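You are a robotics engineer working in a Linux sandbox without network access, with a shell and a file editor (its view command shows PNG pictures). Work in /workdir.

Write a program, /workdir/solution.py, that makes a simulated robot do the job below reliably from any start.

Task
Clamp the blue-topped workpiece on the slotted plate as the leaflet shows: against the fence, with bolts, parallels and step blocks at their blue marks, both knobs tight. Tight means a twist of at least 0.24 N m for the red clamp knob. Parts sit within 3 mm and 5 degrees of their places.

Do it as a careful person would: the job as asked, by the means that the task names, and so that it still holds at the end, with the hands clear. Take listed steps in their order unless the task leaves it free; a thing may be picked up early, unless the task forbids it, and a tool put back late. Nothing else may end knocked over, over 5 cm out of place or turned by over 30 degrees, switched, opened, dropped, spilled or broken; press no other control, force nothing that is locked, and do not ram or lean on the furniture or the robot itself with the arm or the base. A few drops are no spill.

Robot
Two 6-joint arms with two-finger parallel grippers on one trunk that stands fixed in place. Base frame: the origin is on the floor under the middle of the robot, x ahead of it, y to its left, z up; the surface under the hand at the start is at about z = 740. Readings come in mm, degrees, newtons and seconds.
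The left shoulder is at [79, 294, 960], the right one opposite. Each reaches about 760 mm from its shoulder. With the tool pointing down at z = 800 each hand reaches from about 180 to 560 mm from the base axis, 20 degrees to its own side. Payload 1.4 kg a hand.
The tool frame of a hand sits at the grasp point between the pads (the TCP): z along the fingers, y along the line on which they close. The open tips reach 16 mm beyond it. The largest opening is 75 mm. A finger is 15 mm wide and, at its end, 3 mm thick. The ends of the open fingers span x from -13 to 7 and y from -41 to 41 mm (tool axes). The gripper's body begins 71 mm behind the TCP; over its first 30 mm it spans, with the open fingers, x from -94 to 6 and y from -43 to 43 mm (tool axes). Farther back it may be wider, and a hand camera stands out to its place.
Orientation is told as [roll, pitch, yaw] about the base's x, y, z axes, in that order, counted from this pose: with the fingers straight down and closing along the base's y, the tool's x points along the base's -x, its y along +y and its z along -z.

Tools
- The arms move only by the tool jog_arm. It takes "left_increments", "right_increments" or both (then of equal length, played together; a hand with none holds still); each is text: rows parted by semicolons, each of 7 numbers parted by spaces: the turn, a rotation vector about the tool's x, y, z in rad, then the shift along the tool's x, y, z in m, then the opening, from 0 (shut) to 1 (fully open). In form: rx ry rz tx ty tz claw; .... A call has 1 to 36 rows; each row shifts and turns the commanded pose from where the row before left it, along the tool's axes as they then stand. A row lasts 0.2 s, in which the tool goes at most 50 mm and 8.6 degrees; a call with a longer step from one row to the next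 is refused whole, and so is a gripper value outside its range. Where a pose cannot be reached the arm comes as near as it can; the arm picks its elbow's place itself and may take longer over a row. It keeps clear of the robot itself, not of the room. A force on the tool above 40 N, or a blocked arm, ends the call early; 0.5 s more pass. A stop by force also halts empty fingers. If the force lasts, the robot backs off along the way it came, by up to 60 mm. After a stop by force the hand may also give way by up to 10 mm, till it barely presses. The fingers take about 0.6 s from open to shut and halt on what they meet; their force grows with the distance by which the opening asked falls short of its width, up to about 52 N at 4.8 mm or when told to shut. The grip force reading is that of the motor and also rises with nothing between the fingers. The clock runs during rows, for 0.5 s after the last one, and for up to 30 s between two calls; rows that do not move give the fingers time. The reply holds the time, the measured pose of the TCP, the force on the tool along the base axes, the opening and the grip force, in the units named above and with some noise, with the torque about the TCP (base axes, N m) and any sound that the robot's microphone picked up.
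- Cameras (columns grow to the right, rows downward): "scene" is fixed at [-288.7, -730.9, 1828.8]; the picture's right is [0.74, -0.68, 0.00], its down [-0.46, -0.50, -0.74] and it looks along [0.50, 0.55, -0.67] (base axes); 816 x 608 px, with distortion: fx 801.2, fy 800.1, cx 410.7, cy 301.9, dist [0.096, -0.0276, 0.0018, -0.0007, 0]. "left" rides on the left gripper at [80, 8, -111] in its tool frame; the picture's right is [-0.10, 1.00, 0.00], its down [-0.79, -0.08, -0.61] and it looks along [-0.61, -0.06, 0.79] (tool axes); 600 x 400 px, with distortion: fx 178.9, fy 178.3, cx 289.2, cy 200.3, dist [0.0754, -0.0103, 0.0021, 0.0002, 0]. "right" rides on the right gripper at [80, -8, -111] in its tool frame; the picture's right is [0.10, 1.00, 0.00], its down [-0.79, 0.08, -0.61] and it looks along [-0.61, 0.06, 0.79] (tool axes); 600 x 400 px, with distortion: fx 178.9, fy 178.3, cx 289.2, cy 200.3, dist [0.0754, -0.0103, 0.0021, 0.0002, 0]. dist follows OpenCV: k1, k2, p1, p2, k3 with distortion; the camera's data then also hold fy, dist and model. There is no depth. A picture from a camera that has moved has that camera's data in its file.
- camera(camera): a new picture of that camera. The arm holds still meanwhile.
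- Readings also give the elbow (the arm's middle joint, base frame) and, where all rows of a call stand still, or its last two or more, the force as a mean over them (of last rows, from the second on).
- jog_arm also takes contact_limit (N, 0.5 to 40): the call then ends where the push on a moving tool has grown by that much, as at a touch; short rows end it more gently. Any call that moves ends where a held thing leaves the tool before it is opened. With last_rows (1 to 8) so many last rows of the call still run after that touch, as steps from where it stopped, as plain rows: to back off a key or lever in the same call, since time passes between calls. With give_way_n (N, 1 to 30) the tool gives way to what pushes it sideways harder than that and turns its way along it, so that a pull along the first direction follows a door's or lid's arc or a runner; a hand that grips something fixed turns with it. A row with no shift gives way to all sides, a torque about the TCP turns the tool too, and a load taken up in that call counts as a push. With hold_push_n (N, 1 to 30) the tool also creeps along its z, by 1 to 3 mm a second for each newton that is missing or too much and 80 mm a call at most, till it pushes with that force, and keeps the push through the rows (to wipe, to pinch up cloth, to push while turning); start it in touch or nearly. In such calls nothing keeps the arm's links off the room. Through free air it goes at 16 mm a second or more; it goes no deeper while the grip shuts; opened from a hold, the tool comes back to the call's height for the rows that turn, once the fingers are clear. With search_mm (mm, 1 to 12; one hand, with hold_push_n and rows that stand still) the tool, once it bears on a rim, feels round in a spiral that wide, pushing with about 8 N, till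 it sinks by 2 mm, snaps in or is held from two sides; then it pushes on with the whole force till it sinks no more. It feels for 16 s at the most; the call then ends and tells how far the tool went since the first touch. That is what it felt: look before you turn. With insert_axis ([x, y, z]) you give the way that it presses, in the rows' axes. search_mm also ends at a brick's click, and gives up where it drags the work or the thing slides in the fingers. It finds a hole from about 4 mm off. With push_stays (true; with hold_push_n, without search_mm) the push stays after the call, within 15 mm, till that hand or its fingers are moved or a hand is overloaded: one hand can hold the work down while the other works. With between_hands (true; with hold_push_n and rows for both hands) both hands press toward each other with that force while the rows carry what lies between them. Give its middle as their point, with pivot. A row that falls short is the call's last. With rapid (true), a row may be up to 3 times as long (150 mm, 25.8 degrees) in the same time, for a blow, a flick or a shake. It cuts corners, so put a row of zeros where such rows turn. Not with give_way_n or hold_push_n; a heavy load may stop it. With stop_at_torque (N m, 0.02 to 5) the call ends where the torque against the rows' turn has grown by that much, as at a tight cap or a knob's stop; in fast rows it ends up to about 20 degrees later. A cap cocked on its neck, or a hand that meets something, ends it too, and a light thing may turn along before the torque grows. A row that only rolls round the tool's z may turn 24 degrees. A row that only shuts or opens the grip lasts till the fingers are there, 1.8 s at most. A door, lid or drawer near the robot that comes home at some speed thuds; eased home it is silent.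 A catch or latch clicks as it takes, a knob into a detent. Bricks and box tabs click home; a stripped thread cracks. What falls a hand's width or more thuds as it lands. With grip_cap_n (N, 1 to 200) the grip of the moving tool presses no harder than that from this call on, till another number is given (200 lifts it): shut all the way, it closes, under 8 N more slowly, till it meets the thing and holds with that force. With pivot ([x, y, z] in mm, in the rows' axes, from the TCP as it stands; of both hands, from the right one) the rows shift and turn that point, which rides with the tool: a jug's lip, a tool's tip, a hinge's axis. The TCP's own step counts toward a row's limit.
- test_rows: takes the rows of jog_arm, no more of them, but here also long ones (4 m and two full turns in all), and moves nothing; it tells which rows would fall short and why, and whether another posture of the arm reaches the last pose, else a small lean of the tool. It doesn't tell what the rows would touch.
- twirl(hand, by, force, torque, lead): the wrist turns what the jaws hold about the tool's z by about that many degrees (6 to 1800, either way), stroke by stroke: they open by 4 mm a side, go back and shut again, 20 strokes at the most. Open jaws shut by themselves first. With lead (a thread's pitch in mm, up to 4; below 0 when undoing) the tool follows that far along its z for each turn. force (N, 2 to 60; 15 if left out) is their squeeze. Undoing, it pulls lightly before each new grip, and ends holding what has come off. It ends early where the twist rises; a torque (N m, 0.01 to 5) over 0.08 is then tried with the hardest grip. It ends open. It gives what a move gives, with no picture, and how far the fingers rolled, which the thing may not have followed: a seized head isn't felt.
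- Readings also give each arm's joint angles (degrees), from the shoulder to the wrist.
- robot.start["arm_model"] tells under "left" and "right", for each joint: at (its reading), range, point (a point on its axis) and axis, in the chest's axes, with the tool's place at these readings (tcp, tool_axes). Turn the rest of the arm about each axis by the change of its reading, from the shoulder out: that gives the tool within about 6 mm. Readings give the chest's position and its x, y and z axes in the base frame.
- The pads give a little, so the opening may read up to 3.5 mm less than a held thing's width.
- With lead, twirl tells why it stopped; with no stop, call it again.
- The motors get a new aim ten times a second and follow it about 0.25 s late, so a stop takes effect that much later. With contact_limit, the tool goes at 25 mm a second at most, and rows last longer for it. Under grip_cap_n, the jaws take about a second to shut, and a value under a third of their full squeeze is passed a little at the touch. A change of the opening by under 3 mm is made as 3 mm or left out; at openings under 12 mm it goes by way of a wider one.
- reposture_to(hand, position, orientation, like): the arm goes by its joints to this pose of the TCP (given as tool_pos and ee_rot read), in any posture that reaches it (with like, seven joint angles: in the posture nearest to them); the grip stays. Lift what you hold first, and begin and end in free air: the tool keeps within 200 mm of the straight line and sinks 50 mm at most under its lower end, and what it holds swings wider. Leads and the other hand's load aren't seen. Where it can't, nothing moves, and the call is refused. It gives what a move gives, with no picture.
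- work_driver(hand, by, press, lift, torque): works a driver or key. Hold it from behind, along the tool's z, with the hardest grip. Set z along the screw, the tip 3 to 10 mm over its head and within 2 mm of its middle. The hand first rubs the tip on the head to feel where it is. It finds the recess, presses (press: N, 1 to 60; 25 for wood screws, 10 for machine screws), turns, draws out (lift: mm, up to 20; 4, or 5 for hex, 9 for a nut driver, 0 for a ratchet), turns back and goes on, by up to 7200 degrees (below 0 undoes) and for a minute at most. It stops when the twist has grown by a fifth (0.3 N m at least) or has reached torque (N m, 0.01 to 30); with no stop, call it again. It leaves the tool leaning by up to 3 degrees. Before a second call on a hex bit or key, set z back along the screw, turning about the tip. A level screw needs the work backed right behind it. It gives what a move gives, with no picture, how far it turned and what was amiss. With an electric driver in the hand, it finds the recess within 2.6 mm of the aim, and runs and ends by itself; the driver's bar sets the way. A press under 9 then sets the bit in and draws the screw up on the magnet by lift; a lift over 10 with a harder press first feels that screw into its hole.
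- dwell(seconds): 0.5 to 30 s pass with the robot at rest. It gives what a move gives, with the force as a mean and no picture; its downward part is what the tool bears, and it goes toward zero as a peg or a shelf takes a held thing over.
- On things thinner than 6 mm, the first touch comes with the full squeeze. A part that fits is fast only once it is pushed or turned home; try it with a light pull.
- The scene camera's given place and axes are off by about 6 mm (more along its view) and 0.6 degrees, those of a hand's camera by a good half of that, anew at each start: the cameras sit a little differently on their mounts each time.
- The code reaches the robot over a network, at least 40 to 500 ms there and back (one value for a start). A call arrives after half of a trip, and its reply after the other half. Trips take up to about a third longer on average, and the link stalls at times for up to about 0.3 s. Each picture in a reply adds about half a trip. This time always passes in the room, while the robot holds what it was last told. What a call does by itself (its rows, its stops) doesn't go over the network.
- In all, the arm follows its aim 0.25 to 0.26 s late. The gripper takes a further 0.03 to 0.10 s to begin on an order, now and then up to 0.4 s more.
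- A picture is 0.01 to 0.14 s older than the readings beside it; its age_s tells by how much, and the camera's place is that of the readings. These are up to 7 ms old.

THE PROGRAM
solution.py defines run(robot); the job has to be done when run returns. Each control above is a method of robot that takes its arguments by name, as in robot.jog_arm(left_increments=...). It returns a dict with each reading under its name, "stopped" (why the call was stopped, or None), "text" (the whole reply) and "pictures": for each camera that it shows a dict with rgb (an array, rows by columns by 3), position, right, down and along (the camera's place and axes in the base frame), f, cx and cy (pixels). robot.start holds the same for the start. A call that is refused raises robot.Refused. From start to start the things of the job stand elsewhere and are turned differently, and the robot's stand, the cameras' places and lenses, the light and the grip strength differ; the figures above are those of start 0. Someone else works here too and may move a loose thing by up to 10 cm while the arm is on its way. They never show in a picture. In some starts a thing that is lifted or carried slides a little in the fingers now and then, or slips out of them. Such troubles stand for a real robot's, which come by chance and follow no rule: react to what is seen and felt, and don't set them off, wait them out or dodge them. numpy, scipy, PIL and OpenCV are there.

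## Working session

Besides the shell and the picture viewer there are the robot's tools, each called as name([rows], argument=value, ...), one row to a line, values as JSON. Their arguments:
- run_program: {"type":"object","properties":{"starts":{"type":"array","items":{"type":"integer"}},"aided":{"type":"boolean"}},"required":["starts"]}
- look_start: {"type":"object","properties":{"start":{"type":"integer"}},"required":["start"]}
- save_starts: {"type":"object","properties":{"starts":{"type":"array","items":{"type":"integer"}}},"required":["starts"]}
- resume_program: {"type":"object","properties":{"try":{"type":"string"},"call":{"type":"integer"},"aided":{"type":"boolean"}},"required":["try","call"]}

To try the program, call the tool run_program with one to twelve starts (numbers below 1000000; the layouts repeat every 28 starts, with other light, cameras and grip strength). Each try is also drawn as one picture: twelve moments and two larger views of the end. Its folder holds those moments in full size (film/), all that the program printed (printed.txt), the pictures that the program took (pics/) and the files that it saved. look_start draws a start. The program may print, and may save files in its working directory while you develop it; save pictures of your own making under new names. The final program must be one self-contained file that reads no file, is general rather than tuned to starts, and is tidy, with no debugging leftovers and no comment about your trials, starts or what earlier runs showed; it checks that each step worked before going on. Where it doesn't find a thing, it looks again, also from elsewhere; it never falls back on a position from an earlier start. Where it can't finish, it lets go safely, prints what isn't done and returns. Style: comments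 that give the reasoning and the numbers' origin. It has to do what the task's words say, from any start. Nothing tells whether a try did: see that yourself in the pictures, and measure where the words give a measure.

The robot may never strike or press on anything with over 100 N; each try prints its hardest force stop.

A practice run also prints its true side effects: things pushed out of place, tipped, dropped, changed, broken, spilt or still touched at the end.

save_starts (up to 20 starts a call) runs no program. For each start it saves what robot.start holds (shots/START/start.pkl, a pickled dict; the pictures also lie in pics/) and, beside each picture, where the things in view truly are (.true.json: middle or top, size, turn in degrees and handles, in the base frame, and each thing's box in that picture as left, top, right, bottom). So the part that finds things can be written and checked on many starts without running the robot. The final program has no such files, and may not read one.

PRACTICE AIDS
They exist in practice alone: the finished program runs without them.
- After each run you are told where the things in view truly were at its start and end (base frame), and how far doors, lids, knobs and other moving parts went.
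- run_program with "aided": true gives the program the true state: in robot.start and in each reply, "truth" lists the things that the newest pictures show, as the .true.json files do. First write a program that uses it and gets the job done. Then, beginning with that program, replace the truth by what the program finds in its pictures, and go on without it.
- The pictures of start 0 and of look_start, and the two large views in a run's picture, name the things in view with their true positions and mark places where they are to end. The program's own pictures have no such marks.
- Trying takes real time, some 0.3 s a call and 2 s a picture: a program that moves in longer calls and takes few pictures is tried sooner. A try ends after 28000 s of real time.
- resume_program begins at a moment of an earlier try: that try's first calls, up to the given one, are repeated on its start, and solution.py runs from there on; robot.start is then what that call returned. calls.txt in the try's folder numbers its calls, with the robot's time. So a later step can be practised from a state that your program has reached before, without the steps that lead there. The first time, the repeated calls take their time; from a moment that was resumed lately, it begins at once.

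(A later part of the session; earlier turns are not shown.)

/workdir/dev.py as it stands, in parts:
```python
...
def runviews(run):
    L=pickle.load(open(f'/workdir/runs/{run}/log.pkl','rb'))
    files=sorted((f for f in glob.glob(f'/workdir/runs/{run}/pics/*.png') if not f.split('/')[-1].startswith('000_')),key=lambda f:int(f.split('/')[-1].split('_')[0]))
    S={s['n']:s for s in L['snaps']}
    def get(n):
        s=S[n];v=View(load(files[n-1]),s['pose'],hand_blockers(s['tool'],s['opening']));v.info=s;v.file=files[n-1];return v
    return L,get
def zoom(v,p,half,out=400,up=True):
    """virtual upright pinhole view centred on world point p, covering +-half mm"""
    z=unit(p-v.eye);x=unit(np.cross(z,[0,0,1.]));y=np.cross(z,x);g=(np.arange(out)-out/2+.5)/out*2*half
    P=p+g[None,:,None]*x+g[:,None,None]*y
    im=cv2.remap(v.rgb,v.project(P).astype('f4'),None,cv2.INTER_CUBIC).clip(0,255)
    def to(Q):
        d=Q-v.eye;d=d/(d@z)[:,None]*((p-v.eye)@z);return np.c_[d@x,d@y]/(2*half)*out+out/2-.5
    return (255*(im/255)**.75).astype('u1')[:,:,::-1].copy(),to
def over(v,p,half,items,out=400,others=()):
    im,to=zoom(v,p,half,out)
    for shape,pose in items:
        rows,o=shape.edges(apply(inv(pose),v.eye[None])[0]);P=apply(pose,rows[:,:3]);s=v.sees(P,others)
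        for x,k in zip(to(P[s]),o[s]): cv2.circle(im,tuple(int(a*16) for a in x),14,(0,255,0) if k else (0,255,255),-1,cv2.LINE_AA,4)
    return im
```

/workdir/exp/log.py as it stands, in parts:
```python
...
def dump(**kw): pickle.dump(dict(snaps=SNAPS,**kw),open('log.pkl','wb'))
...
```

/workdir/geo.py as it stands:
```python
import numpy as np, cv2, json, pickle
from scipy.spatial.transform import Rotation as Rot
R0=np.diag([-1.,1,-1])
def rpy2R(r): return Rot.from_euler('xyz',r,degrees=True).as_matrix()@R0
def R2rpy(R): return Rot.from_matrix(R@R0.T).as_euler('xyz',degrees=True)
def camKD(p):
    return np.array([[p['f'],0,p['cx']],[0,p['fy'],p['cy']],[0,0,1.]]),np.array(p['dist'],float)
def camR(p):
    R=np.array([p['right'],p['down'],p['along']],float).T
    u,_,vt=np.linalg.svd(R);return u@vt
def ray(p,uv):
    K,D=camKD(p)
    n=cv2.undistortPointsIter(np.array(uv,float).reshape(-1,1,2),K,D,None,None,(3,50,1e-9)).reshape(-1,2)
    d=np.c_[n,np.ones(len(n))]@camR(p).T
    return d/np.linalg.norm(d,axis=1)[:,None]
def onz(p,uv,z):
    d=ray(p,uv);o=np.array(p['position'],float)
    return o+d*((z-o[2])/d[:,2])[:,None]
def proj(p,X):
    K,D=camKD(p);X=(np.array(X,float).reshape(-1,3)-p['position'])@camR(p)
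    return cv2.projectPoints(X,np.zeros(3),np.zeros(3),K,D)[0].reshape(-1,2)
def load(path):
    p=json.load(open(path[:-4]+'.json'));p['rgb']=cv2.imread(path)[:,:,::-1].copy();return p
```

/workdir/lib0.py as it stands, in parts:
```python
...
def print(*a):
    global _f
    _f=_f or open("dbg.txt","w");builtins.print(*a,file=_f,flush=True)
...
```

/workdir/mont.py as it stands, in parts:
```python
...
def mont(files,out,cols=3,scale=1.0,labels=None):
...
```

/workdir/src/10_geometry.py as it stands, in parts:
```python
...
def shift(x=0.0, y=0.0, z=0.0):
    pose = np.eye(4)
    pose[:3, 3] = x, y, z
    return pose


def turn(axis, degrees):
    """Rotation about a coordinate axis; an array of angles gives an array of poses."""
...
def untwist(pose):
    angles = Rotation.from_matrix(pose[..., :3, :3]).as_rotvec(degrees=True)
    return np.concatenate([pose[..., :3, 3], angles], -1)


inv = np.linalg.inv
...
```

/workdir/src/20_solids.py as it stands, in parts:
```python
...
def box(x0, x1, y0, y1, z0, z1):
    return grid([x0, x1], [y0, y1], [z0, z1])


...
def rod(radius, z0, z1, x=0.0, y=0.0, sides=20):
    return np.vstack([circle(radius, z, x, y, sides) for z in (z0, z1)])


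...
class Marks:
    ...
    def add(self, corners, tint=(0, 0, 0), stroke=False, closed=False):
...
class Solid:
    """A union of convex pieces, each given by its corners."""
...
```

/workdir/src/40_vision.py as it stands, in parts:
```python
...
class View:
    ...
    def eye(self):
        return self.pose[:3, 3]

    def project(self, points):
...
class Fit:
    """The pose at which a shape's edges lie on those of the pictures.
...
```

```bash
cd /workdir && cat src/70_eyes.py exp/log.py exp/e3.py dev.py build.py
```

```text
# ---------------------------------------------------------------- looking and getting about

PARKED = np.array([-35.0, 0.0, 100.0, 75.0, 90.0, -30.0])  # out to the arm's own side


def hand_poses(headings, tilts):
    """Tool orientations with level closing axis: turned about z, then the fingers tipped forward."""
    pairs = grid(headings, tilts)
    return turn(Z, pairs[:, 0]) @ FINGERS_DOWN @ turn(Y, -pairs[:, 1]), pairs


def comfort(q):
    """A cost that grows near the joints' limits; infinite where the arm has no room to trim,
    is nearly straight, or brings the hand's camera close to its own foot or upper arm."""
    room = np.minimum(joint_room(q), np.nan_to_num(q[..., 2], nan=0) - 25)
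    q = np.nan_to_num(q) * [0, 1, 1, 1, 1, 1]
    camera = (forward(q, 1) @ CAMERA_MOUNT[1])[..., :3, 3] - SHOULDER - [SHOULDER_OFFSET, 0, 0]
    upper_arm = turn(Y, q[..., 1])[..., :3, 2]
    nearest = upper_arm * (camera * upper_arm).sum(-1, keepdims=True).clip(-60, UPPER_ARM)
    return np.where((room > 3) & (norm(camera - nearest, axis=-1) > 95),
                    8 / np.maximum(room, 3), np.inf)


def plate_guesses(view):
    """Likely poses of the plate, from its pattern of red slots and pockets in a bright frame."""
    cell = 2.5
    x, y = np.meshgrid(np.arange(-260, 300, cell), np.arange(-400, 400, cell), indexing="ij")
    points = np.stack([x, y, 0 * x], -1)
    rgb = view.colours(view.project(points))
    seen = view.sees(points.reshape(-1, 3)).reshape(x.shape)
    red = (rgb[..., 0] - rgb[..., 1]) / (rgb[..., 0] + rgb[..., 1] + 20)
    red = np.where(seen, red - np.median(red[seen]), 0).clip(-0.15, 0.15).astype(np.float32)
    u, v = np.meshgrid(np.arange(-130, 131, cell), np.arange(-170, 171, cell), indexing="ij")
    guesses = []
    for heading in range(-24, 25, 4):
        a, b, _ = np.moveaxis(abs(apply(turn(Z, -heading), np.stack([u, v, 0 * u], -1))), -1, 0)
        pattern = -((a < RIM_X + RIM_WIDTH) & (b < RIM_Y + RIM_WIDTH)).astype(np.float32)
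        sunk = (b > LAND_END) | (a < SLOT_HALF) | (abs(a - SLOT_PITCH) < SLOT_HALF)
        pattern[(a < RIM_X) & (b < RIM_Y) & sunk] = 1.5
        match = cv2.matchTemplate(red, pattern, cv2.TM_CCORR)
        i, j = np.unravel_index(match.argmax(), match.shape)
        guesses.append((-match[i, j], x[i, j] + 130, y[i, j] + 170, heading))
    return [shift(a, b) @ turn(Z, heading) for _, a, b, heading in sorted(guesses)[:4]]


class Eyes:
    """The two arms, what is known to lie on the bench, and the means to look at it."""

    def __init__(self, robot):
        self.robot = robot
        self.arms = [Arm(robot, "left"), Arm(robot, "right")]
        self.things = []

    def solids(self, but=()):
        return [(t.kind.solid, t.pose) for t in self.things if t.pose is not None and t not in but]

    def relief(self, arm, but=()):
        return Relief(arm.model.base(), [(PLATE, np.eye(4))] + self.solids(but))

    def snap(self, arm, search=False):
        """Take a picture and, where it shows enough of the plate, calibrate the arm by it."""
        picture, model = arm.picture(), arm.model

        def plate_in_camera(state):
            return inv(model.tool(arm.q, arm.play, state) @ model.mount(state))

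        def view():
            blockers = hand_blockers(arm.tool, arm.opening)
            return View(picture, inv(plate_in_camera(model.state)), blockers)

        others = self.solids() + ([(arm.load.kind.solid, arm.tool @ arm.hold)] if arm.load else [])
        first = view()
        if search:
            loose = np.diag([6, 6, 10, 3, 3, 2.0])
            fits = [Fit([first], PLATE_MARKS, guess, loose) for guess in plate_guesses(first)]
            fit = max(fits, key=lambda f: f.support * f.count)
            fit = Fit([first], PLATE_MARKS, fit.pose, loose)
        else:
            fit = Fit([first], PLATE_MARKS, np.eye(4), 1.5 * model.doubt(plate_in_camera), others)
        locked = fit.count > 150 and fit.support > 0.5
        if locked:
            model.absorb(plate_in_camera, inv(first.pose) @ fit.pose, fit.information)
        result = view()
        result.locked, result.plate = locked, fit
        return result

    def see_fingers(self, arm):
        """Find how the camera sits on its mount, from the fingers' outline."""
        model = arm.model

        def hand_in_camera(state):
            return inv(model.mount(state))

        view = View(arm.picture(), model.mount())
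        basis = 1.5 * model.doubt(hand_in_camera)
        fit = Fit([view], finger_marks(arm.opening), np.eye(4), basis)
        if fit.support > 0.5:
            model.absorb(hand_in_camera, inv(view.pose) @ fit.pose, fit.information)
        return fit.support > 0.5

    def travel(self, arm, goal):
        """Go to the joint angles `goal`, rising on the way as far as the bench demands."""
        other = self.arms[arm is self.arms[0]]
        if abs(other.q - PARKED).max() > 10 and goal is not PARKED:
            self.travel(other, PARKED)
        relief = self.relief(arm)
        for rise in (0, 3, 6, 10, 15, 22, 30):
            # Leaning the upper arm back lifts the hand wherever it is; the wrist keeps its pitch.
            ends = np.array([arm.q, goal])
            tops = ends + np.outer(rise * np.ones(2), [0, -1, 0, 1, 0, 0])
            tops[:, 3] = np.minimum(tops[:, 3], np.maximum(ends[:, 3], 82))
            count = int(abs(tops[1] - tops[0]).max() / 2) + 3
            tools = arm.model.tool(np.linspace(*tops, count))
            room = relief.hand_room(tools, arm.opening, 10)
            if arm.load:
                skin = apply(arm.hold, arm.load.kind.skin)
                room = np.minimum(room, relief.room(apply(tools, skin), 10))
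            if room.min() >= 8:
                break
        return arm.follow([*tops, goal] if rise else [goal], 34)

    def viewpoint(self, arm, point, distance, radius=40, heading=None, tilt=0, avoid=()):
        """Joint angles from which the camera sees `point` clear of the fingers, or None.

        The view is as steep as the reach allows, and differs from the directions in `avoid`.
        """
        poses, pairs = hand_poses(np.arange(-180, 180, 15), np.arange(-30, 61, 10))
        # Between the picture's upper edge and the fingertips there are 44 degrees of free sight.
        half = min(np.degrees(np.arctan(radius / distance)), 21)
        down = np.tan(np.radians(np.linspace(half - 5, 35 - half, 3)))
        rays = unit(np.array([(-x, y, 1) for x in down for y in (-0.45, 0, 0.45)]))
        mount = arm.model.mount()[:3, 3]
        tools = np.repeat(poses, len(rays), 0)
        pairs, rays = np.repeat(pairs, len(rays), 0), np.tile(rays, (len(poses), 1))
        sight = np.einsum("nij,nj->ni", tools[:, :3, :3], rays)
        tools[:, :3, 3] = point - distance * sight - tools[:, :3, :3] @ mount
        q = arm.joints(tools)
        cost = comfort(q) + abs(np.nan_to_num(q) - arm.q).max(1) / 120 + abs(rays[:, 1])
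        cost += abs(np.degrees(np.arccos(-sight[:, 2].clip(-1, 1))) - tilt) / 15
        if heading is not None:
            cost += abs((pairs[:, 0] - heading + 180) % 360 - 180) / 20
        for direction in avoid:
            cost += 4 * np.exp(-(norm(sight - direction, axis=1) / 0.35) ** 2)
        best = np.argsort(cost)[:min(300, np.isfinite(cost).sum())]
        best = best[self.relief(arm).hand_room(tools[best], arm.opening, 22) >= 12]
        return q[best[0]] if len(best) else None

    def look(self, arm, point, distance=190, **wishes):
        for extra in (0, 30, 70, 130):
            q = self.viewpoint(arm, np.array(point, float), distance + extra, **wishes)
            if q is not None:
                self.travel(arm, q)
                return self.snap(arm)
        return None

    def calibrate(self, arm):
        """Find the plate, then learn the arm's errors from views of it all round."""
        other = self.arms[arm is self.arms[0]]
        other.follow([PARKED], 34)
        for x, y in ((330, 130), (300, 40), (380, 200), (260, 130)):
            pose = shift(x, arm.side * y, 965) @ FINGERS_DOWN
            arm.follow([backward(pose, arm.side)], 34)
            arm.synchronise()
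            for opening in (25, MAX_OPENING):
                arm.grip(opening)
                self.see_fingers(arm)
            if self.snap(arm, search=True).locked:
                break
        else:
            raise Unfinished("the slotted plate was not found")
        views = []
        for heading, tilt, distance in ((0, 20, 270), (-25, 35, 250), (-60, 20, 230),
                                        (35, 15, 220), (-20, 50, 200)):
            view = self.look(arm, (0, 0, 0), distance, heading=heading * arm.side, tilt=tilt)
            if view and not view.locked:
                view = self.snap(arm, search=True)
            views.append(view)
        return views


class Unfinished(Exception):
    """The job cannot be carried on; the message tells why."""
import pickle, builtins, time as _time
_f=open('dbg.txt','w')
np.set_printoptions(precision=2,suppress=True,linewidth=220)
def dbg(*a): builtins.print(*a,file=_f,flush=True)
SNAPS=[];_n=[0]
_pic=Arm.picture
def _picture(self):
    _n[0]+=1;return _pic(self)
Arm.picture=_picture
_snap=Eyes.snap
def _snapw(self,arm,**kw):
    v=_snap(self,arm,**kw);v.n=_n[0]
    SNAPS.append(dict(n=_n[0],name=arm.name,pose=v.pose,tool=arm.tool,opening=arm.opening,base=arm.model.base(),q=arm.q,play=arm.play,locked=v.locked,hold=arm.hold,load=arm.load and arm.load.kind.name,things=[(t.kind.name,t.pose) for t in self.things]))
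    dbg('  snap',_n[0],arm.name[0],'t=%.0f'%arm.reply['time_s'],'plate n=%d s=%.2f'%(v.plate.count,v.plate.support),untwist(inv(v.pose)@v.plate.pose@v.pose)[:3].round(1),untwist(v.plate.pose).round(1))
    return v
Eyes.snap=_snapw
def dump(**kw): pickle.dump(dict(snaps=SNAPS,**kw),open('log.pkl','wb'))
_send=Arm.send
def _sendw(self,commands,**kw):
    ok=_send(self,commands,**kw);extra=[l for l in self.reply['text'].split('\n') if not l.startswith(('left_','right_','time_s','chest','left joints allow','right joints allow')) and l.strip()]
    if not ok or extra or abs(self.q-commands[-1]).max()>4: dbg('  !! send',self.name,ok,self.reply['stopped'],(self.q-commands[-1]),self.q,extra,self.reply[self.name+'_force'],'t=%.0f'%self.reply['time_s'])
    return ok
Arm.send=_sendw
def run(robot):
    E=Eyes(robot);rng=np.random.default_rng(1);truth=robot.start['truth'];tags=[]
    try:
      for arm in E.arms:
        E.calibrate(arm)
        for t in truth:
            if not E.things or 1:
                p=np.array(t['centre'])-[450,40,772]
                if any(k in t['name'] for k in('bolt','block','fence','knob','workp')) and arm.side==1: E.things.append(type('T',(),dict(kind=type('K',(),dict(name='x',solid=Solid(box(-20,20,-20,20,-20,t['size'][2]/2)))),pose=shift(*p))))
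        done=set()
        for t in truth:
            left=any(k in t['name'] for k in('parallel','block','strap','workp'));right=any(k in t['name'] for k in('bolt','thick washer','fence','knob'))
            if (left if arm.side==1 else right) and t['name'] not in done:
                done.add(t['name']);p=np.array(t['centre'])-[450,40,772];av=[]
                for tilt,d in((0,160),(40,100),(55,80),(55,80)):
                    v=E.look(arm,p,d,tilt=tilt,avoid=av,radius=max(t["size"])*.5)
                    if v: av.append(unit(p-v.eye));tags.append((v.n,t['name'],p))
        for y in (105,-105):
            av=[];p=np.array([0,y,-5.])
            for h in (0,90,-90):
                v=E.look(arm,p,80,heading=h,tilt=55)
                if v: tags.append((v.n,'pocket',p))
        for k in range(6):
            goal=shift(rng.uniform(-20,20),rng.uniform(-40,60)*arm.side,70)@turn(Z,rng.uniform(-60,0)*arm.side)@FINGERS_DOWN@turn(Y,-rng.uniform(0,35))
            q=arm.joints(goal)
            if not np.isfinite(comfort(q)): continue
            E.travel(arm,q);E.snap(arm);dbg('start',arm.miss(goal,np.zeros(3)),arm.bias,q)
            for i in range(8):
                ok=arm.settle(goal,[.35,.35,1.5,1.5,1.5,1],tries=1);dbg('    m',arm.miss(goal,np.zeros(3)))
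                if ok: break
            E.snap(arm);dbg('end',arm.miss(goal,np.zeros(3)))
    finally: dump(truth=truth,tags=tags)
import glob,pickle,json,time,sys
exec(compile(''.join(open(f).read() for f in sorted(glob.glob('/workdir/src/*.py'))),'src','exec'))
from geo import load
from mont import mont
np.set_printoptions(precision=2,suppress=True,linewidth=200)
def draw(view,items,crop=None,k=4,others=(),raw=False):
    """items: [(shape,pose)]; returns BGR crop around the first item"""
    P=[]
    for shape,pose in items:
        rows,out=shape.edges(apply(inv(pose),view.eye[None])[0]);p=apply(pose,rows[:,:3]);s=view.sees(p,others);P.append((view.project(p[s]),out[s]))
    if crop is None or np.isscalar(crop):
        u=P[0][0] if len(P[0][0]) else np.array([[300,200.]]);c=(u.min(0)+u.max(0))/2;r=crop or max(30,(u.max(0)-u.min(0)).max()/2+12)
        k=k if crop else 200/r;crop=(c[0]-r,c[1]-r,c[0]+r,c[1]+r)
    M=np.array([[k,0,-crop[0]*k],[0,k,-crop[1]*k]],float)
    im=cv2.warpAffine(view.rgb,M,(int((crop[2]-crop[0])*k),int((crop[3]-crop[1])*k)),flags=cv2.INTER_CUBIC).clip(0,255)
    im=(255*(im/255)**.75).astype('u1')[:,:,::-1].copy()
    if not raw:
      for u,out in P:
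        for x,o in zip(u*k+M[:,2],out): cv2.circle(im,tuple(int(v*16) for v in x),12,(0,255,0) if o else (0,255,255),-1,cv2.LINE_AA,4)
    return im
def runviews(run):
    L=pickle.load(open(f'/workdir/runs/{run}/log.pkl','rb'))
    files=sorted((f for f in glob.glob(f'/workdir/runs/{run}/pics/*.png') if not f.split('/')[-1].startswith('000_')),key=lambda f:int(f.split('/')[-1].split('_')[0]))
    S={s['n']:s for s in L['snaps']}
    def get(n):
        s=S[n];v=View(load(files[n-1]),s['pose'],hand_blockers(s['tool'],s['opening']));v.info=s;v.file=files[n-1];return v
    return L,get
def zoom(v,p,half,out=400,up=True):
    """virtual upright pinhole view centred on world point p, covering +-half mm"""
    z=unit(p-v.eye);x=unit(np.cross(z,[0,0,1.]));y=np.cross(z,x);g=(np.arange(out)-out/2+.5)/out*2*half
    P=p+g[None,:,None]*x+g[:,None,None]*y
    im=cv2.remap(v.rgb,v.project(P).astype('f4'),None,cv2.INTER_CUBIC).clip(0,255)
    def to(Q):
        d=Q-v.eye;d=d/(d@z)[:,None]*((p-v.eye)@z);return np.c_[d@x,d@y]/(2*half)*out+out/2-.5
    return (255*(im/255)**.75).astype('u1')[:,:,::-1].copy(),to
def over(v,p,half,items,out=400,others=()):
    im,to=zoom(v,p,half,out)
    for shape,pose in items:
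        rows,o=shape.edges(apply(inv(pose),v.eye[None])[0]);P=apply(pose,rows[:,:3]);s=v.sees(P,others)
        for x,k in zip(to(P[s]),o[s]): cv2.circle(im,tuple(int(a*16) for a in x),14,(0,255,0) if k else (0,255,255),-1,cv2.LINE_AA,4)
    return im
import sys,glob
src=''.join(open(f).read() for f in sorted(glob.glob('/workdir/src/*.py')))
for f in sys.argv[1:]: src+='\n\n'+open(f).read()
compile(src,'solution.py','exec')
open('/workdir/solution.py','w').write(src)
```

```bash
cd /workdir && cat mont.py geo.py | head -80; python - <<'E'
from dev import *
L,get=runviews('015_start2')
print([(n,k) for n,k,p in L['tags']])
for t in L['truth']: print(t)
E
```

```text
import sys,cv2,numpy as np
def mont(files,out,cols=3,scale=1.0,labels=None):
    ims=[cv2.imread(f) if isinstance(f,str) else f for f in files]
    ims=[cv2.resize(i,None,fx=scale,fy=scale,interpolation=cv2.INTER_AREA if scale<1 else cv2.INTER_CUBIC) for i in ims]
    h=max(i.shape[0] for i in ims);w=max(i.shape[1] for i in ims)
    rows=(len(ims)+cols-1)//cols
    M=np.zeros((rows*h,cols*w,3),np.uint8)
    for k,i in enumerate(ims):
        r,c=divmod(k,cols);M[r*h:r*h+i.shape[0],c*w:c*w+i.shape[1]]=i
        if labels: cv2.putText(M,str(labels[k]),(c*w+5,r*h+18),0,0.6,(0,255,255),2)
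    cv2.imwrite(out,M)
if __name__=='__main__':
    mont(sys.argv[4:],sys.argv[1],int(sys.argv[2]),float(sys.argv[3]),labels=[f.split('/')[-1][:-4] for f in sys.argv[4:]])
import numpy as np, cv2, json, pickle
from scipy.spatial.transform import Rotation as Rot
R0=np.diag([-1.,1,-1])
def rpy2R(r): return Rot.from_euler('xyz',r,degrees=True).as_matrix()@R0
def R2rpy(R): return Rot.from_matrix(R@R0.T).as_euler('xyz',degrees=True)
def camKD(p):
    return np.array([[p['f'],0,p['cx']],[0,p['fy'],p['cy']],[0,0,1.]]),np.array(p['dist'],float)
def camR(p):
    R=np.array([p['right'],p['down'],p['along']],float).T
    u,_,vt=np.linalg.svd(R);return u@vt
def ray(p,uv):
    K,D=camKD(p)
    n=cv2.undistortPointsIter(np.array(uv,float).reshape(-1,1,2),K,D,None,None,(3,50,1e-9)).reshape(-1,2)
    d=np.c_[n,np.ones(len(n))]@camR(p).T
    return d/np.linalg.norm(d,axis=1)[:,None]
def onz(p,uv,z):
    d=ray(p,uv);o=np.array(p['position'],float)
    return o+d*((z-o[2])/d[:,2])[:,None]
def proj(p,X):
    K,D=camKD(p);X=(np.array(X,float).reshape(-1,3)-p['position'])@camR(p)
    return cv2.projectPoints(X,np.zeros(3),np.zeros(3),K,D)[0].reshape(-1,2)
def load(path):
    p=json.load(open(path[:-4]+'.json'));p['rgb']=cv2.imread(path)[:,:,::-1].copy();return p
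[(9, 'blue-topped workpiece'), (10, 'blue-topped workpiece'), (11, 'blue-topped workpiece'), (12, 'blue-topped workpiece'), (13, 'short parallel'), (14, 'short parallel'), (15, 'short parallel'), (16, 'short parallel'), (17, 'tall step block'), (18, 'tall step block'), (19, 'tall step block'), (20, 'tall step block'), (21, 'strap clamp'), (22, 'strap clamp'), (23, 'strap clamp'), (24, 'strap clamp'), (25, 'pocket'), (26, 'pocket'), (27, 'pocket'), (28, 'pocket'), (29, 'pocket'), (30, 'pocket'), (51, 'stop fence'), (52, 'stop fence'), (53, 'stop fence'), (54, 'stop fence'), (55, 'slot bolt'), (56, 'slot bolt'), (57, 'slot bolt'), (58, 'slot bolt'), (59, 'thick washer'), (60, 'thick washer'), (61, 'thick washer'), (62, 'thick washer'), (63, 'red clamp knob'), (64, 'red clamp knob'), (65, 'red clamp knob'), (66, 'red clamp knob'), (67, 'pocket'), (68, 'pocket'), (69, 'pocket'), (70, 'pocket'), (71, 'pocket'), (72, 'pocket')]
{'name': 'stop fence', 'centre': [494.0, -191.0, 769.0], 'size': [56.0, 14.0, 38.0], 'yaw': -97.0, 'tilt': 0, 'foot_top_z': [750.0, 788.0]}
{'name': 'blue-topped workpiece', 'centre': [299.0, 210.0, 750.0], 'size': [60.0, 50.0, 20.0], 'yaw': -100.0, 'tilt': 0, 'foot_top_z': [740.0, 760.0]}
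{'name': 'slot bolt', 'centre': [567.0, -158.0, 787.0], 'size': [22.0, 17.0, 78.0], 'yaw': -74.0, 'tilt': 0, 'foot_top_z': [748.0, 826.0]}
{'name': 'short parallel', 'centre': [378.0, 260.0, 748.0], 'size': [10.0, 70.0, 16.0], 'yaw': -23.0, 'tilt': 0, 'foot_top_z': [740.0, 756.0]}
{'name': 'tall step block', 'centre': [597.0, 235.0, 762.0], 'size': [45.0, 25.0, 45.0], 'yaw': -172.0, 'tilt': 0, 'foot_top_z': [740.0, 785.0]}
{'name': 'strap clamp', 'centre': [489.0, 231.0, 745.0], 'size': [70.0, 24.0, 10.0], 'yaw': 179.0, 'tilt': 0, 'foot_top_z': [740.0, 750.0]}
{'name': 'thick washer', 'centre': [422.0, -198.0, 759.0], 'size': [22.0, 22.0, 4.0], 'yaw': -74.0, 'tilt': 0, 'foot_top_z': [757.0, 761.0]}
{'name': 'slot bolt', 'centre': [585.0, -223.0, 787.0], 'size': [22.0, 17.0, 78.0], 'yaw': -74.0, 'tilt': 0, 'foot_top_z': [748.0, 826.0]}
{'name': 'short parallel', 'centre': [483.0, 313.0, 748.0], 'size': [10.0, 70.0, 16.0], 'yaw': 91.0, 'tilt': 0, 'foot_top_z': [740.0, 756.0]}
{'name': 'tall step block', 'centre': [649.0, 330.0, 762.0], 'size': [45.0, 25.0, 45.0], 'yaw': -121.0, 'tilt': 0, 'foot_top_z': [740.0, 785.0]}
{'name': 'strap clamp', 'centre': [570.0, 319.0, 745.0], 'size': [70.0, 24.0, 10.0], 'yaw': -136.0, 'tilt': 0, 'foot_top_z': [740.0, 750.0]}
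{'name': 'thick washer', 'centre': [440.0, -264.0, 759.0], 'size': [22.0, 22.0, 4.0], 'yaw': -74.0, 'tilt': 0, 'foot_top_z': [757.0, 761.0]}
{'name': 'red clamp knob', 'centre': [339.0, -68.0, 750.0], 'size': [31.0, 31.0, 20.0], 'yaw': 119.0, 'tilt': 0, 'foot_top_z': [740.0, 760.0]}
{'name': 'red clamp knob', 'centre': [386.0, -243.0, 758.0], 'size': [31.0, 31.0, 20.0], 'yaw': 121.0, 'tilt': 0, 'foot_top_z': [748.0, 768.0]}
{'name': 'short gib strip', 'centre': [323.0, -486.0, 751.0], 'size': [15.0, 110.0, 22.0], 'yaw': 0.0, 'tilt': 0, 'foot_top_z': [740.0, 762.0]}
{'name': 'long gib strip', 'centre': [373.0, -498.0, 751.0], 'size': [15.0, 134.0, 22.0], 'yaw': 0.0, 'tilt': 0, 'foot_top_z': [740.0, 762.0]}
```

View /workdir/start0/pics/000_scene.png

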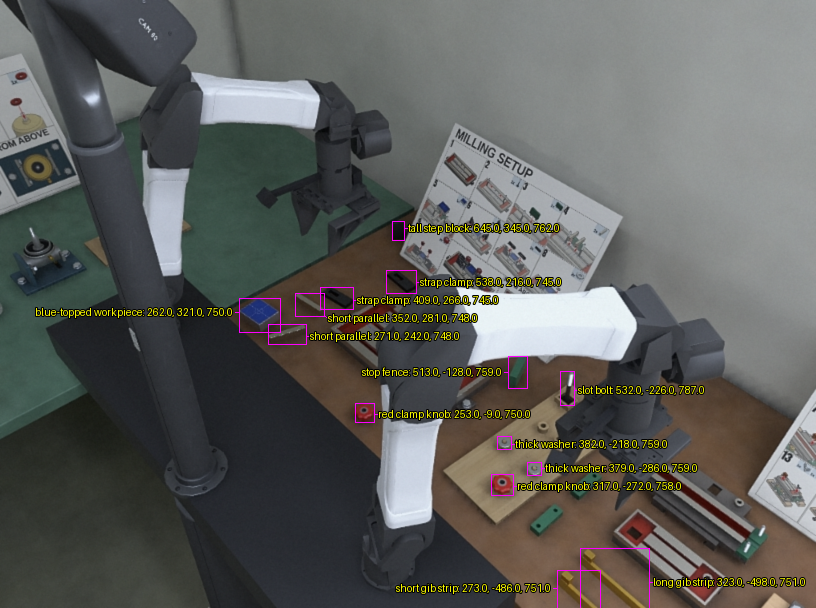

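```bash
cd /workdir && python - <<'E'
from dev import *
L,get=runviews('015_start2')
ims=[];lab=[]
for n,k,p in L['tags']:
    if k=='pocket':
        v=get(n);ims.append(zoom(v,p,45,400)[0]);lab.append(f'{n} {v.eye.round(0)}')
mont(ims,'tmp/a.png',4,1,lab)
E
```

```text
(no output)
```

View /workdir/tmp/a.png

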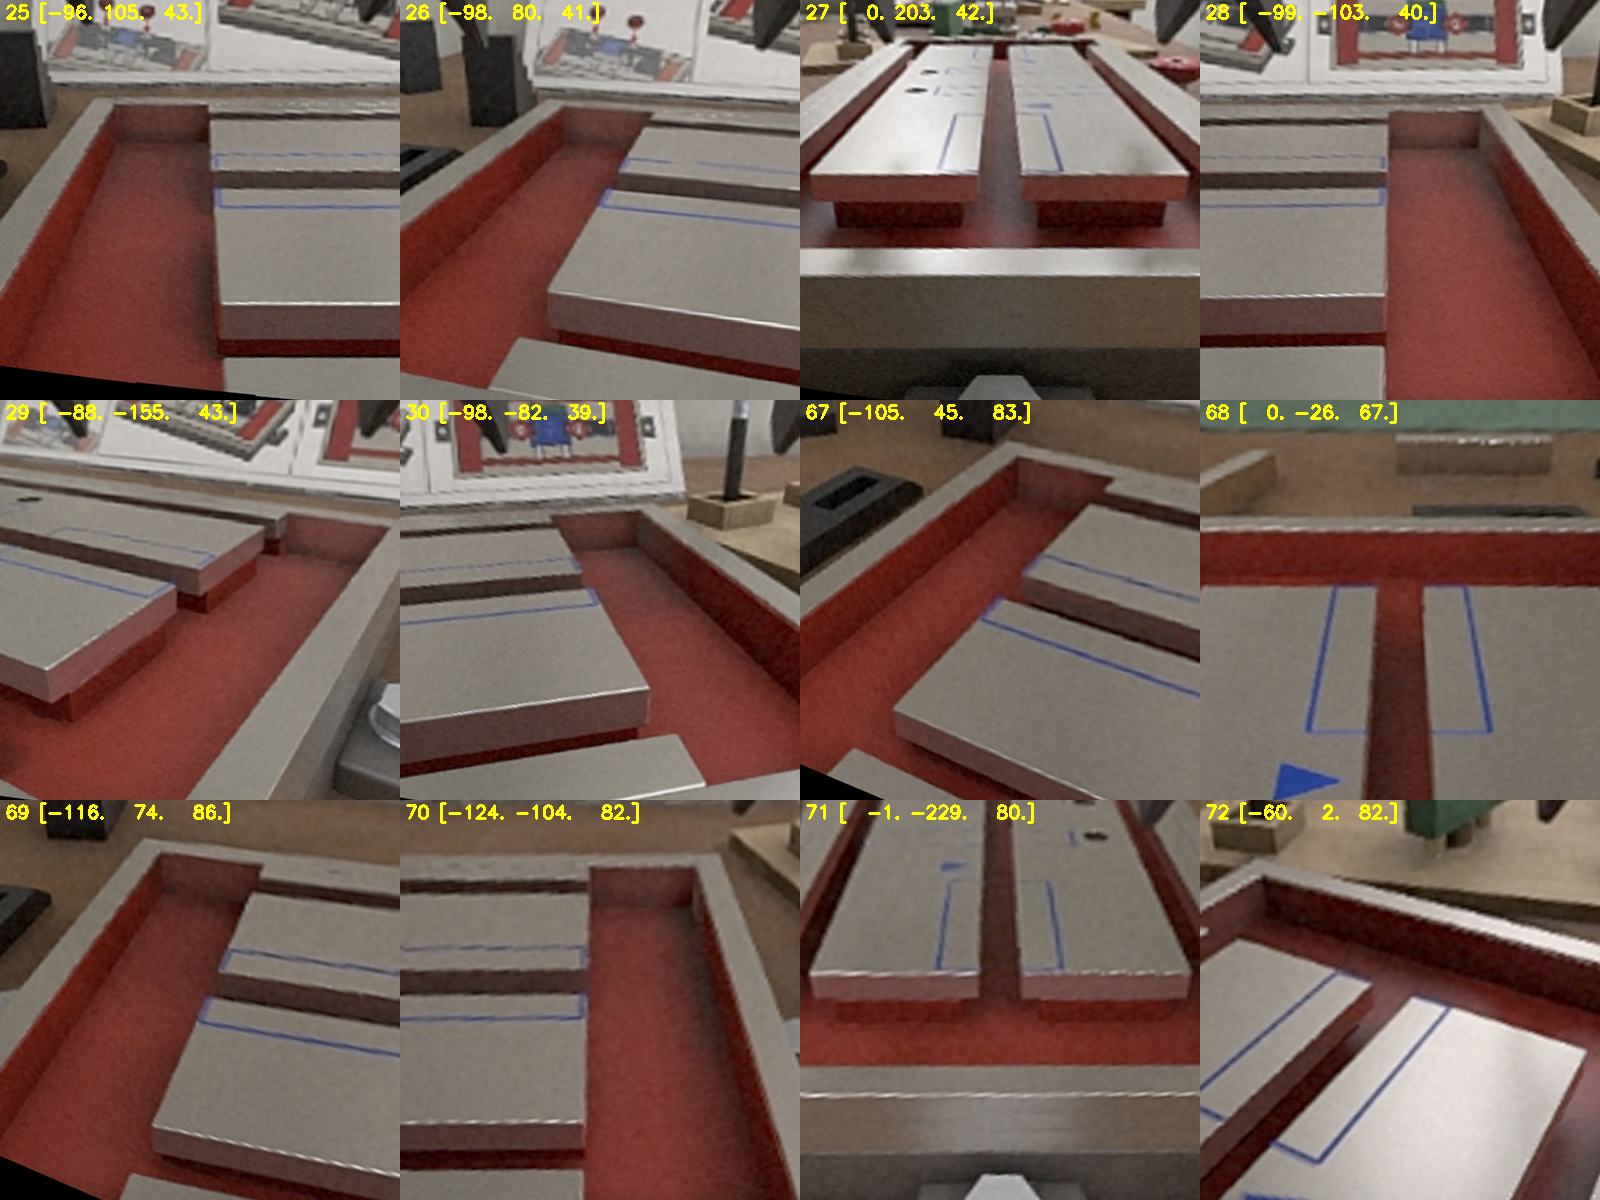

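```bash
cd /workdir && cat >> dev.py <<'E'
def plane(v,o,ex,ey,rx,ry,k=10,tick=5):
    """rectify onto the plane o+a*ex+b*ey (b up), with ticks"""
    a=np.arange(rx[0],rx[1],1/k)+.5/k;b=np.arange(ry[1],ry[0],-1/k)-.5/k
    P=np.array(o,float)+a[None,:,None]*np.array(ex,float)+b[:,None,None]*np.array(ey,float)
    im=cv2.remap(v.rgb,v.project(P).astype('f4'),None,cv2.INTER_CUBIC).clip(0,255)
    im=(255*(im/255)**.6).astype('u1')[:,:,::-1].copy()
    for x in np.arange(np.ceil(rx[0]/tick)*tick,rx[1],tick):
        for y in np.arange(np.ceil(ry[0]/tick)*tick,ry[1],tick):
            c=(int((x-rx[0])*k),int((ry[1]-y)*k));cv2.drawMarker(im,c,(0,255,255) if x and y else (0,0,255),cv2.MARKER_CROSS,5,1)
        if x%(2*tick)==0: cv2.putText(im,'%g'%x,(int((x-rx[0])*k)-6,im.shape[0]-3),0,.4,(0,255,0),1)
    for y in np.arange(np.ceil(ry[0]/tick)*tick,ry[1],tick): cv2.putText(im,'%g'%y,(0,int((ry[1]-y)*k)+4),0,.4,(0,255,0),1)
    return im
E
python - <<'E'
from dev import *
L,get=runviews('015_start2')
ims=[plane(get(27),(0,102,0),(1,0,0),(0,0,1),(-25,25),(-22,6),15),plane(get(71),(0,-102,0),(1,0,0),(0,0,1),(-25,25),(-22,6),15),plane(get(29),(0,-102,0),(1,0,0),(0,0,1),(-25,25),(-22,6),15),plane(get(25),(62,118,0),(0,1,0),(0,0,1),(-25,25),(-22,6),15)]
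mont(ims,'tmp/a.png',2,1)
E
```

```text
(no output)
```

View /workdir/tmp/a.png

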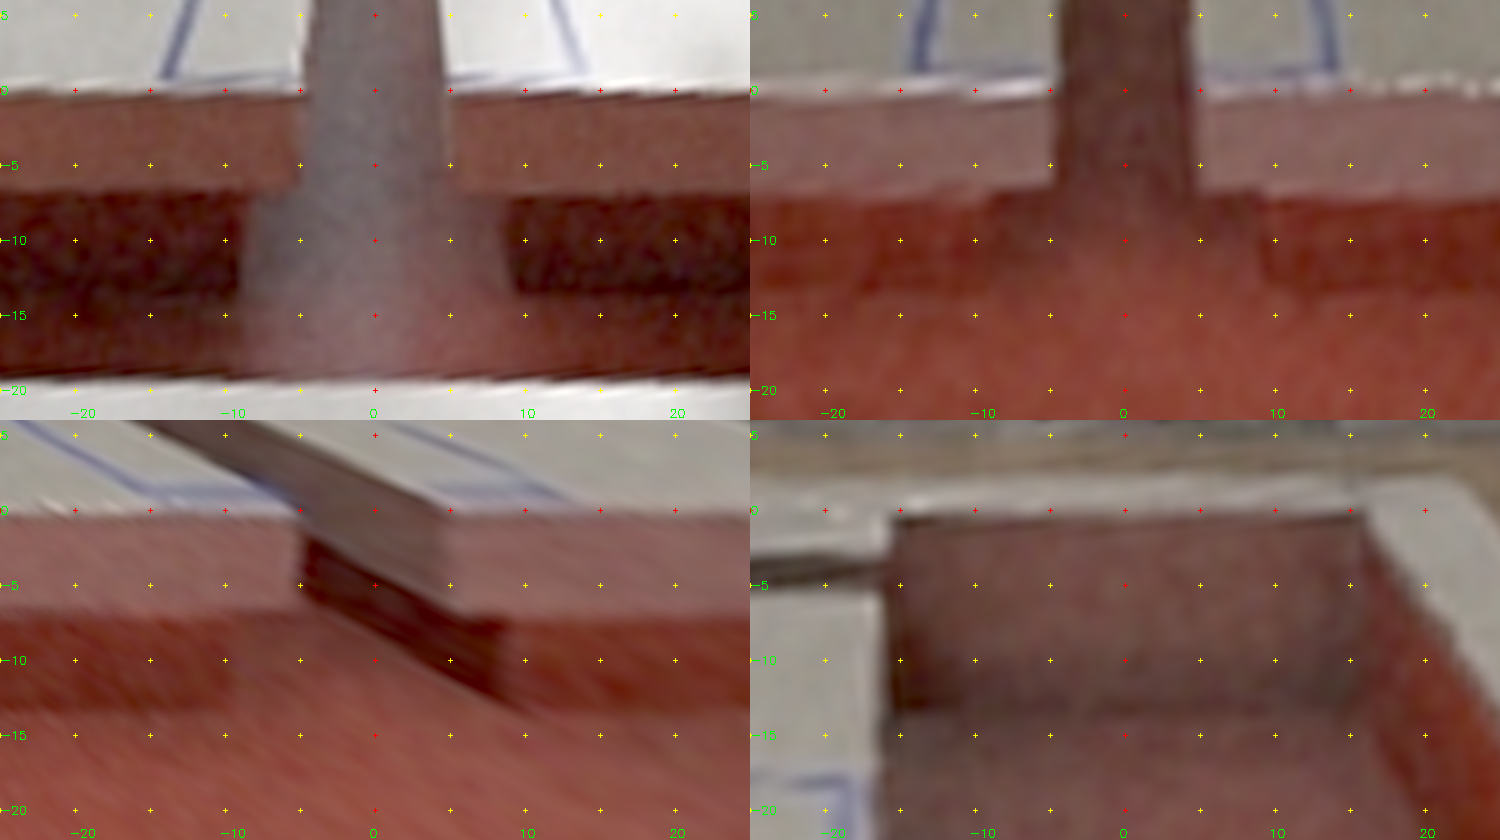

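```bash
cd /workdir && cat > tmp/m1.py <<'E'
from dev import *
L,get=runviews('015_start2')
M={}
M['blue-topped workpiece']=Solid(box(-30,30,-25,25,0,20))
M['short parallel']=Solid(box(-5,5,-35,35,0,16))
M['tall step block']=Solid(*[box(-22.5+9*i,22.5,-12.5,12.5,9*i,9*i+9) for i in range(5)])
M['strap clamp']=Solid(box(-35,35,-12,12,0,10))
M['stop fence']=Solid(box(-28,28,-7,7,10,38),rod(3.9,0,10,18,sides=12),rod(3.9,0,10,-18,sides=12))
M['slot bolt']=Solid(box(-11,11,-8.5,8.5,0,5.5),rod(4,5.5,78,sides=12))
M['thick washer']=Solid(rod(11,0,4))
M['red clamp knob']=Solid(rod(15.5,8,20),rod(8.5,0,8))
done=set();P={}
ims=[];lab=[]
for t in L['truth']:
    k=t['name']
    if k in done or k not in M: continue
    done.add(k)
    ns=[n for n,kk,p in L['tags'] if kk==k];V=[get(n) for n in ns]
    c=np.array(t['centre'])-[450,40,772];g=shift(c[0],c[1],t['foot_top_z'][0]-772)@turn(Z,t['yaw'])
    best=None
    for fl in (0,180):
        f=Fit(V,M[k],g@turn(Z,fl),np.diag([1,1,.7,.3,.3,1.5]))
        print(k,fl,f.support,f.count,untwist(inv(g@turn(Z,fl))@f.pose))
        if best is None or f.support>best.support+.03: best=f
    P[k]=best.pose
    for v,n in zip(V,ns): ims.append(over(v,c,max(t['size'])*.62,[(M[k],best.pose)],380));lab.append(n)
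pickle.dump(P,open('tmp/P15.pkl','wb'))
mont(ims[:16],'tmp/a.png',4,1,lab[:16]);mont(ims[16:],'tmp/b.png',4,1,lab[16:])
E
PYTHONPATH=. python tmp/m1.py
```

```text
Traceback (most recent call last):
  File "/workdir/tmp/m1.py", line 1, in <module>
    from dev import *
  File "/workdir/dev.py", line 2, in <module>
    exec(compile(''.join(open(f).read() for f in sorted(glob.glob('/workdir/src/*.py'))),'src','exec'))
    ~~~~^^^^^^^^^^^^^^^^^^^^^^^^^^^^^^^^^^^^^^^^^^^^^^^^^^^^^^^^^^^^^^^^^^^^^^^^^^^^^^^^^^^^^^^^^^^^^^^
  File "src", line 1, in <module>
ModuleNotFoundError: No module named 'cv2'
```

View /workdir/tmp/a.png

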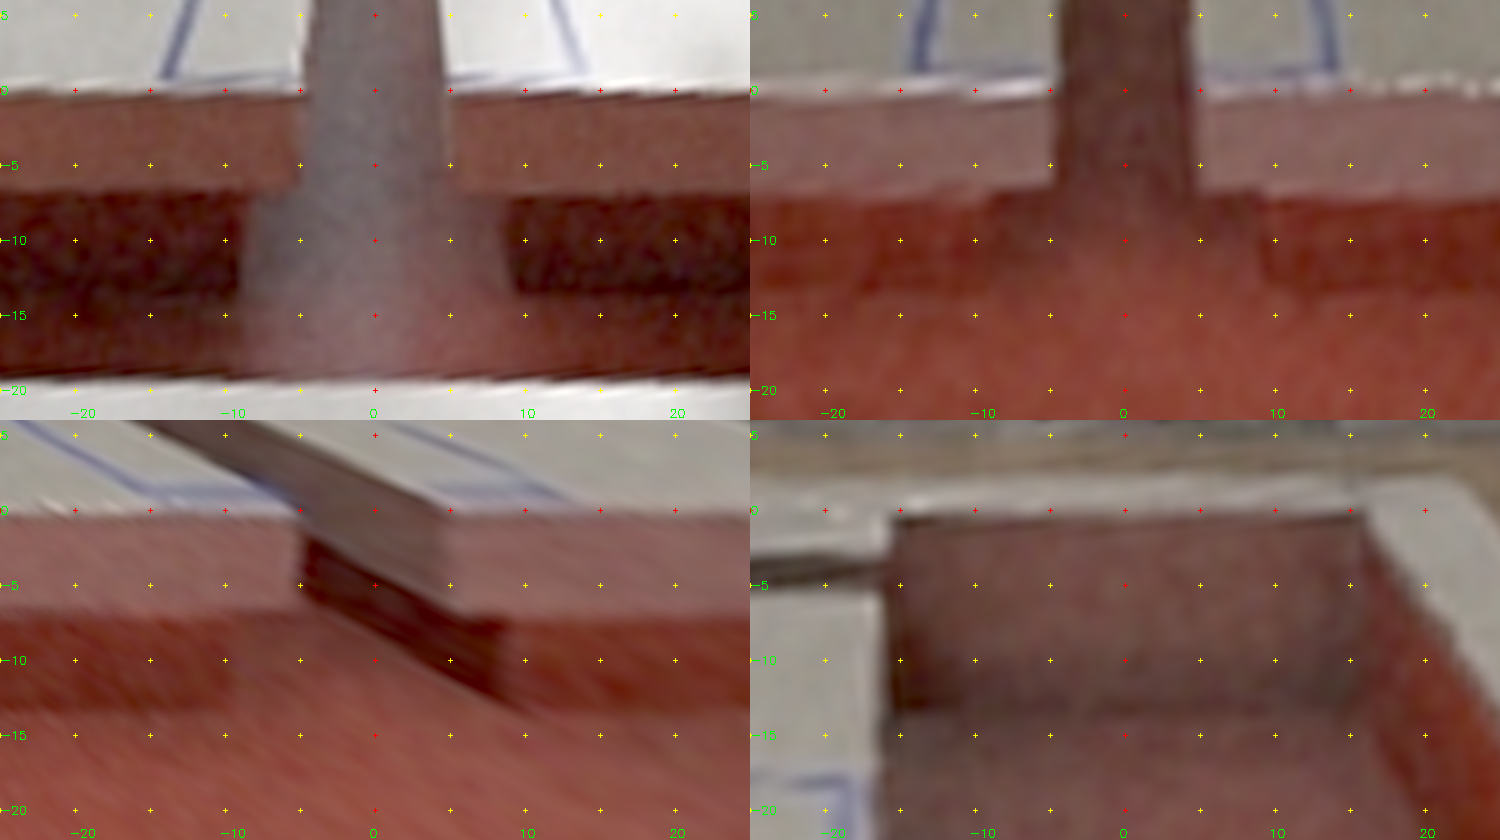

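View /workdir/tmp/b.png

```text
The path /workdir/tmp/b.png does not exist. Please provide a valid path.
```

```bash
cd /workdir && python - < tmp/m1.py
```

```text
stop fence 0 0.37954763374722855 392 [ 0.57 -0.08  1.16 -0.15 -0.16 -0.52]
stop fence 180 0.37930413293993087 392 [-0.57  0.08  1.16  0.15  0.16 -0.52]
blue-topped workpiece 0 0.5879695289344706 495 [-0.05  1.39  1.66  0.22  0.15  0.31]
blue-topped workpiece 180 0.5878121845129257 495 [ 0.05 -1.4   1.66 -0.24 -0.15  0.32]
slot bolt 0 0.3483308708042427 471 [-0.7   0.28  0.8  -0.02 -0.49 -0.39]
slot bolt 180 0.3515645271956354 472 [ 0.78 -0.37  0.63  0.03  0.43 -0.24]
short parallel 0 0.28968799484628655 368 [ 0.55  1.23  2.06  0.09 -0.01  0.51]
short parallel 180 0.2810613184652904 368 [-0.77 -1.26  1.95 -0.01 -0.    0.38]
tall step block 0 0.4530482257104802 415 [-0.83 -0.92  2.36 -0.2  -0.1   0.54]
tall step block 180 0.13890802970879793 436 [ 0.68  1.1  -0.66  0.07 -0.02  0.2 ]
strap clamp 0 0.38741405701725334 406 [-0.31 -1.78  1.62 -0.17  0.15  0.15]
strap clamp 180 0.40041476427125305 406 [-0.12  1.33  2.39  0.18 -0.1   0.31]
thick washer 0 0.5482635056721106 172 [ 0.46 -0.1   1.54 -0.19  0.25 -0.06]
thick washer 180 0.5480601123785759 172 [-0.46  0.1   1.54  0.19 -0.25 -0.06]
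red clamp knob 0 0.21472491461899235 213 [-0.09  0.36  1.08 -0.12  0.08  0.19]
red clamp knob 180 0.17846839875782733 213 [-0.29 -0.18  0.7   0.15 -0.02 -0.2 ]
```

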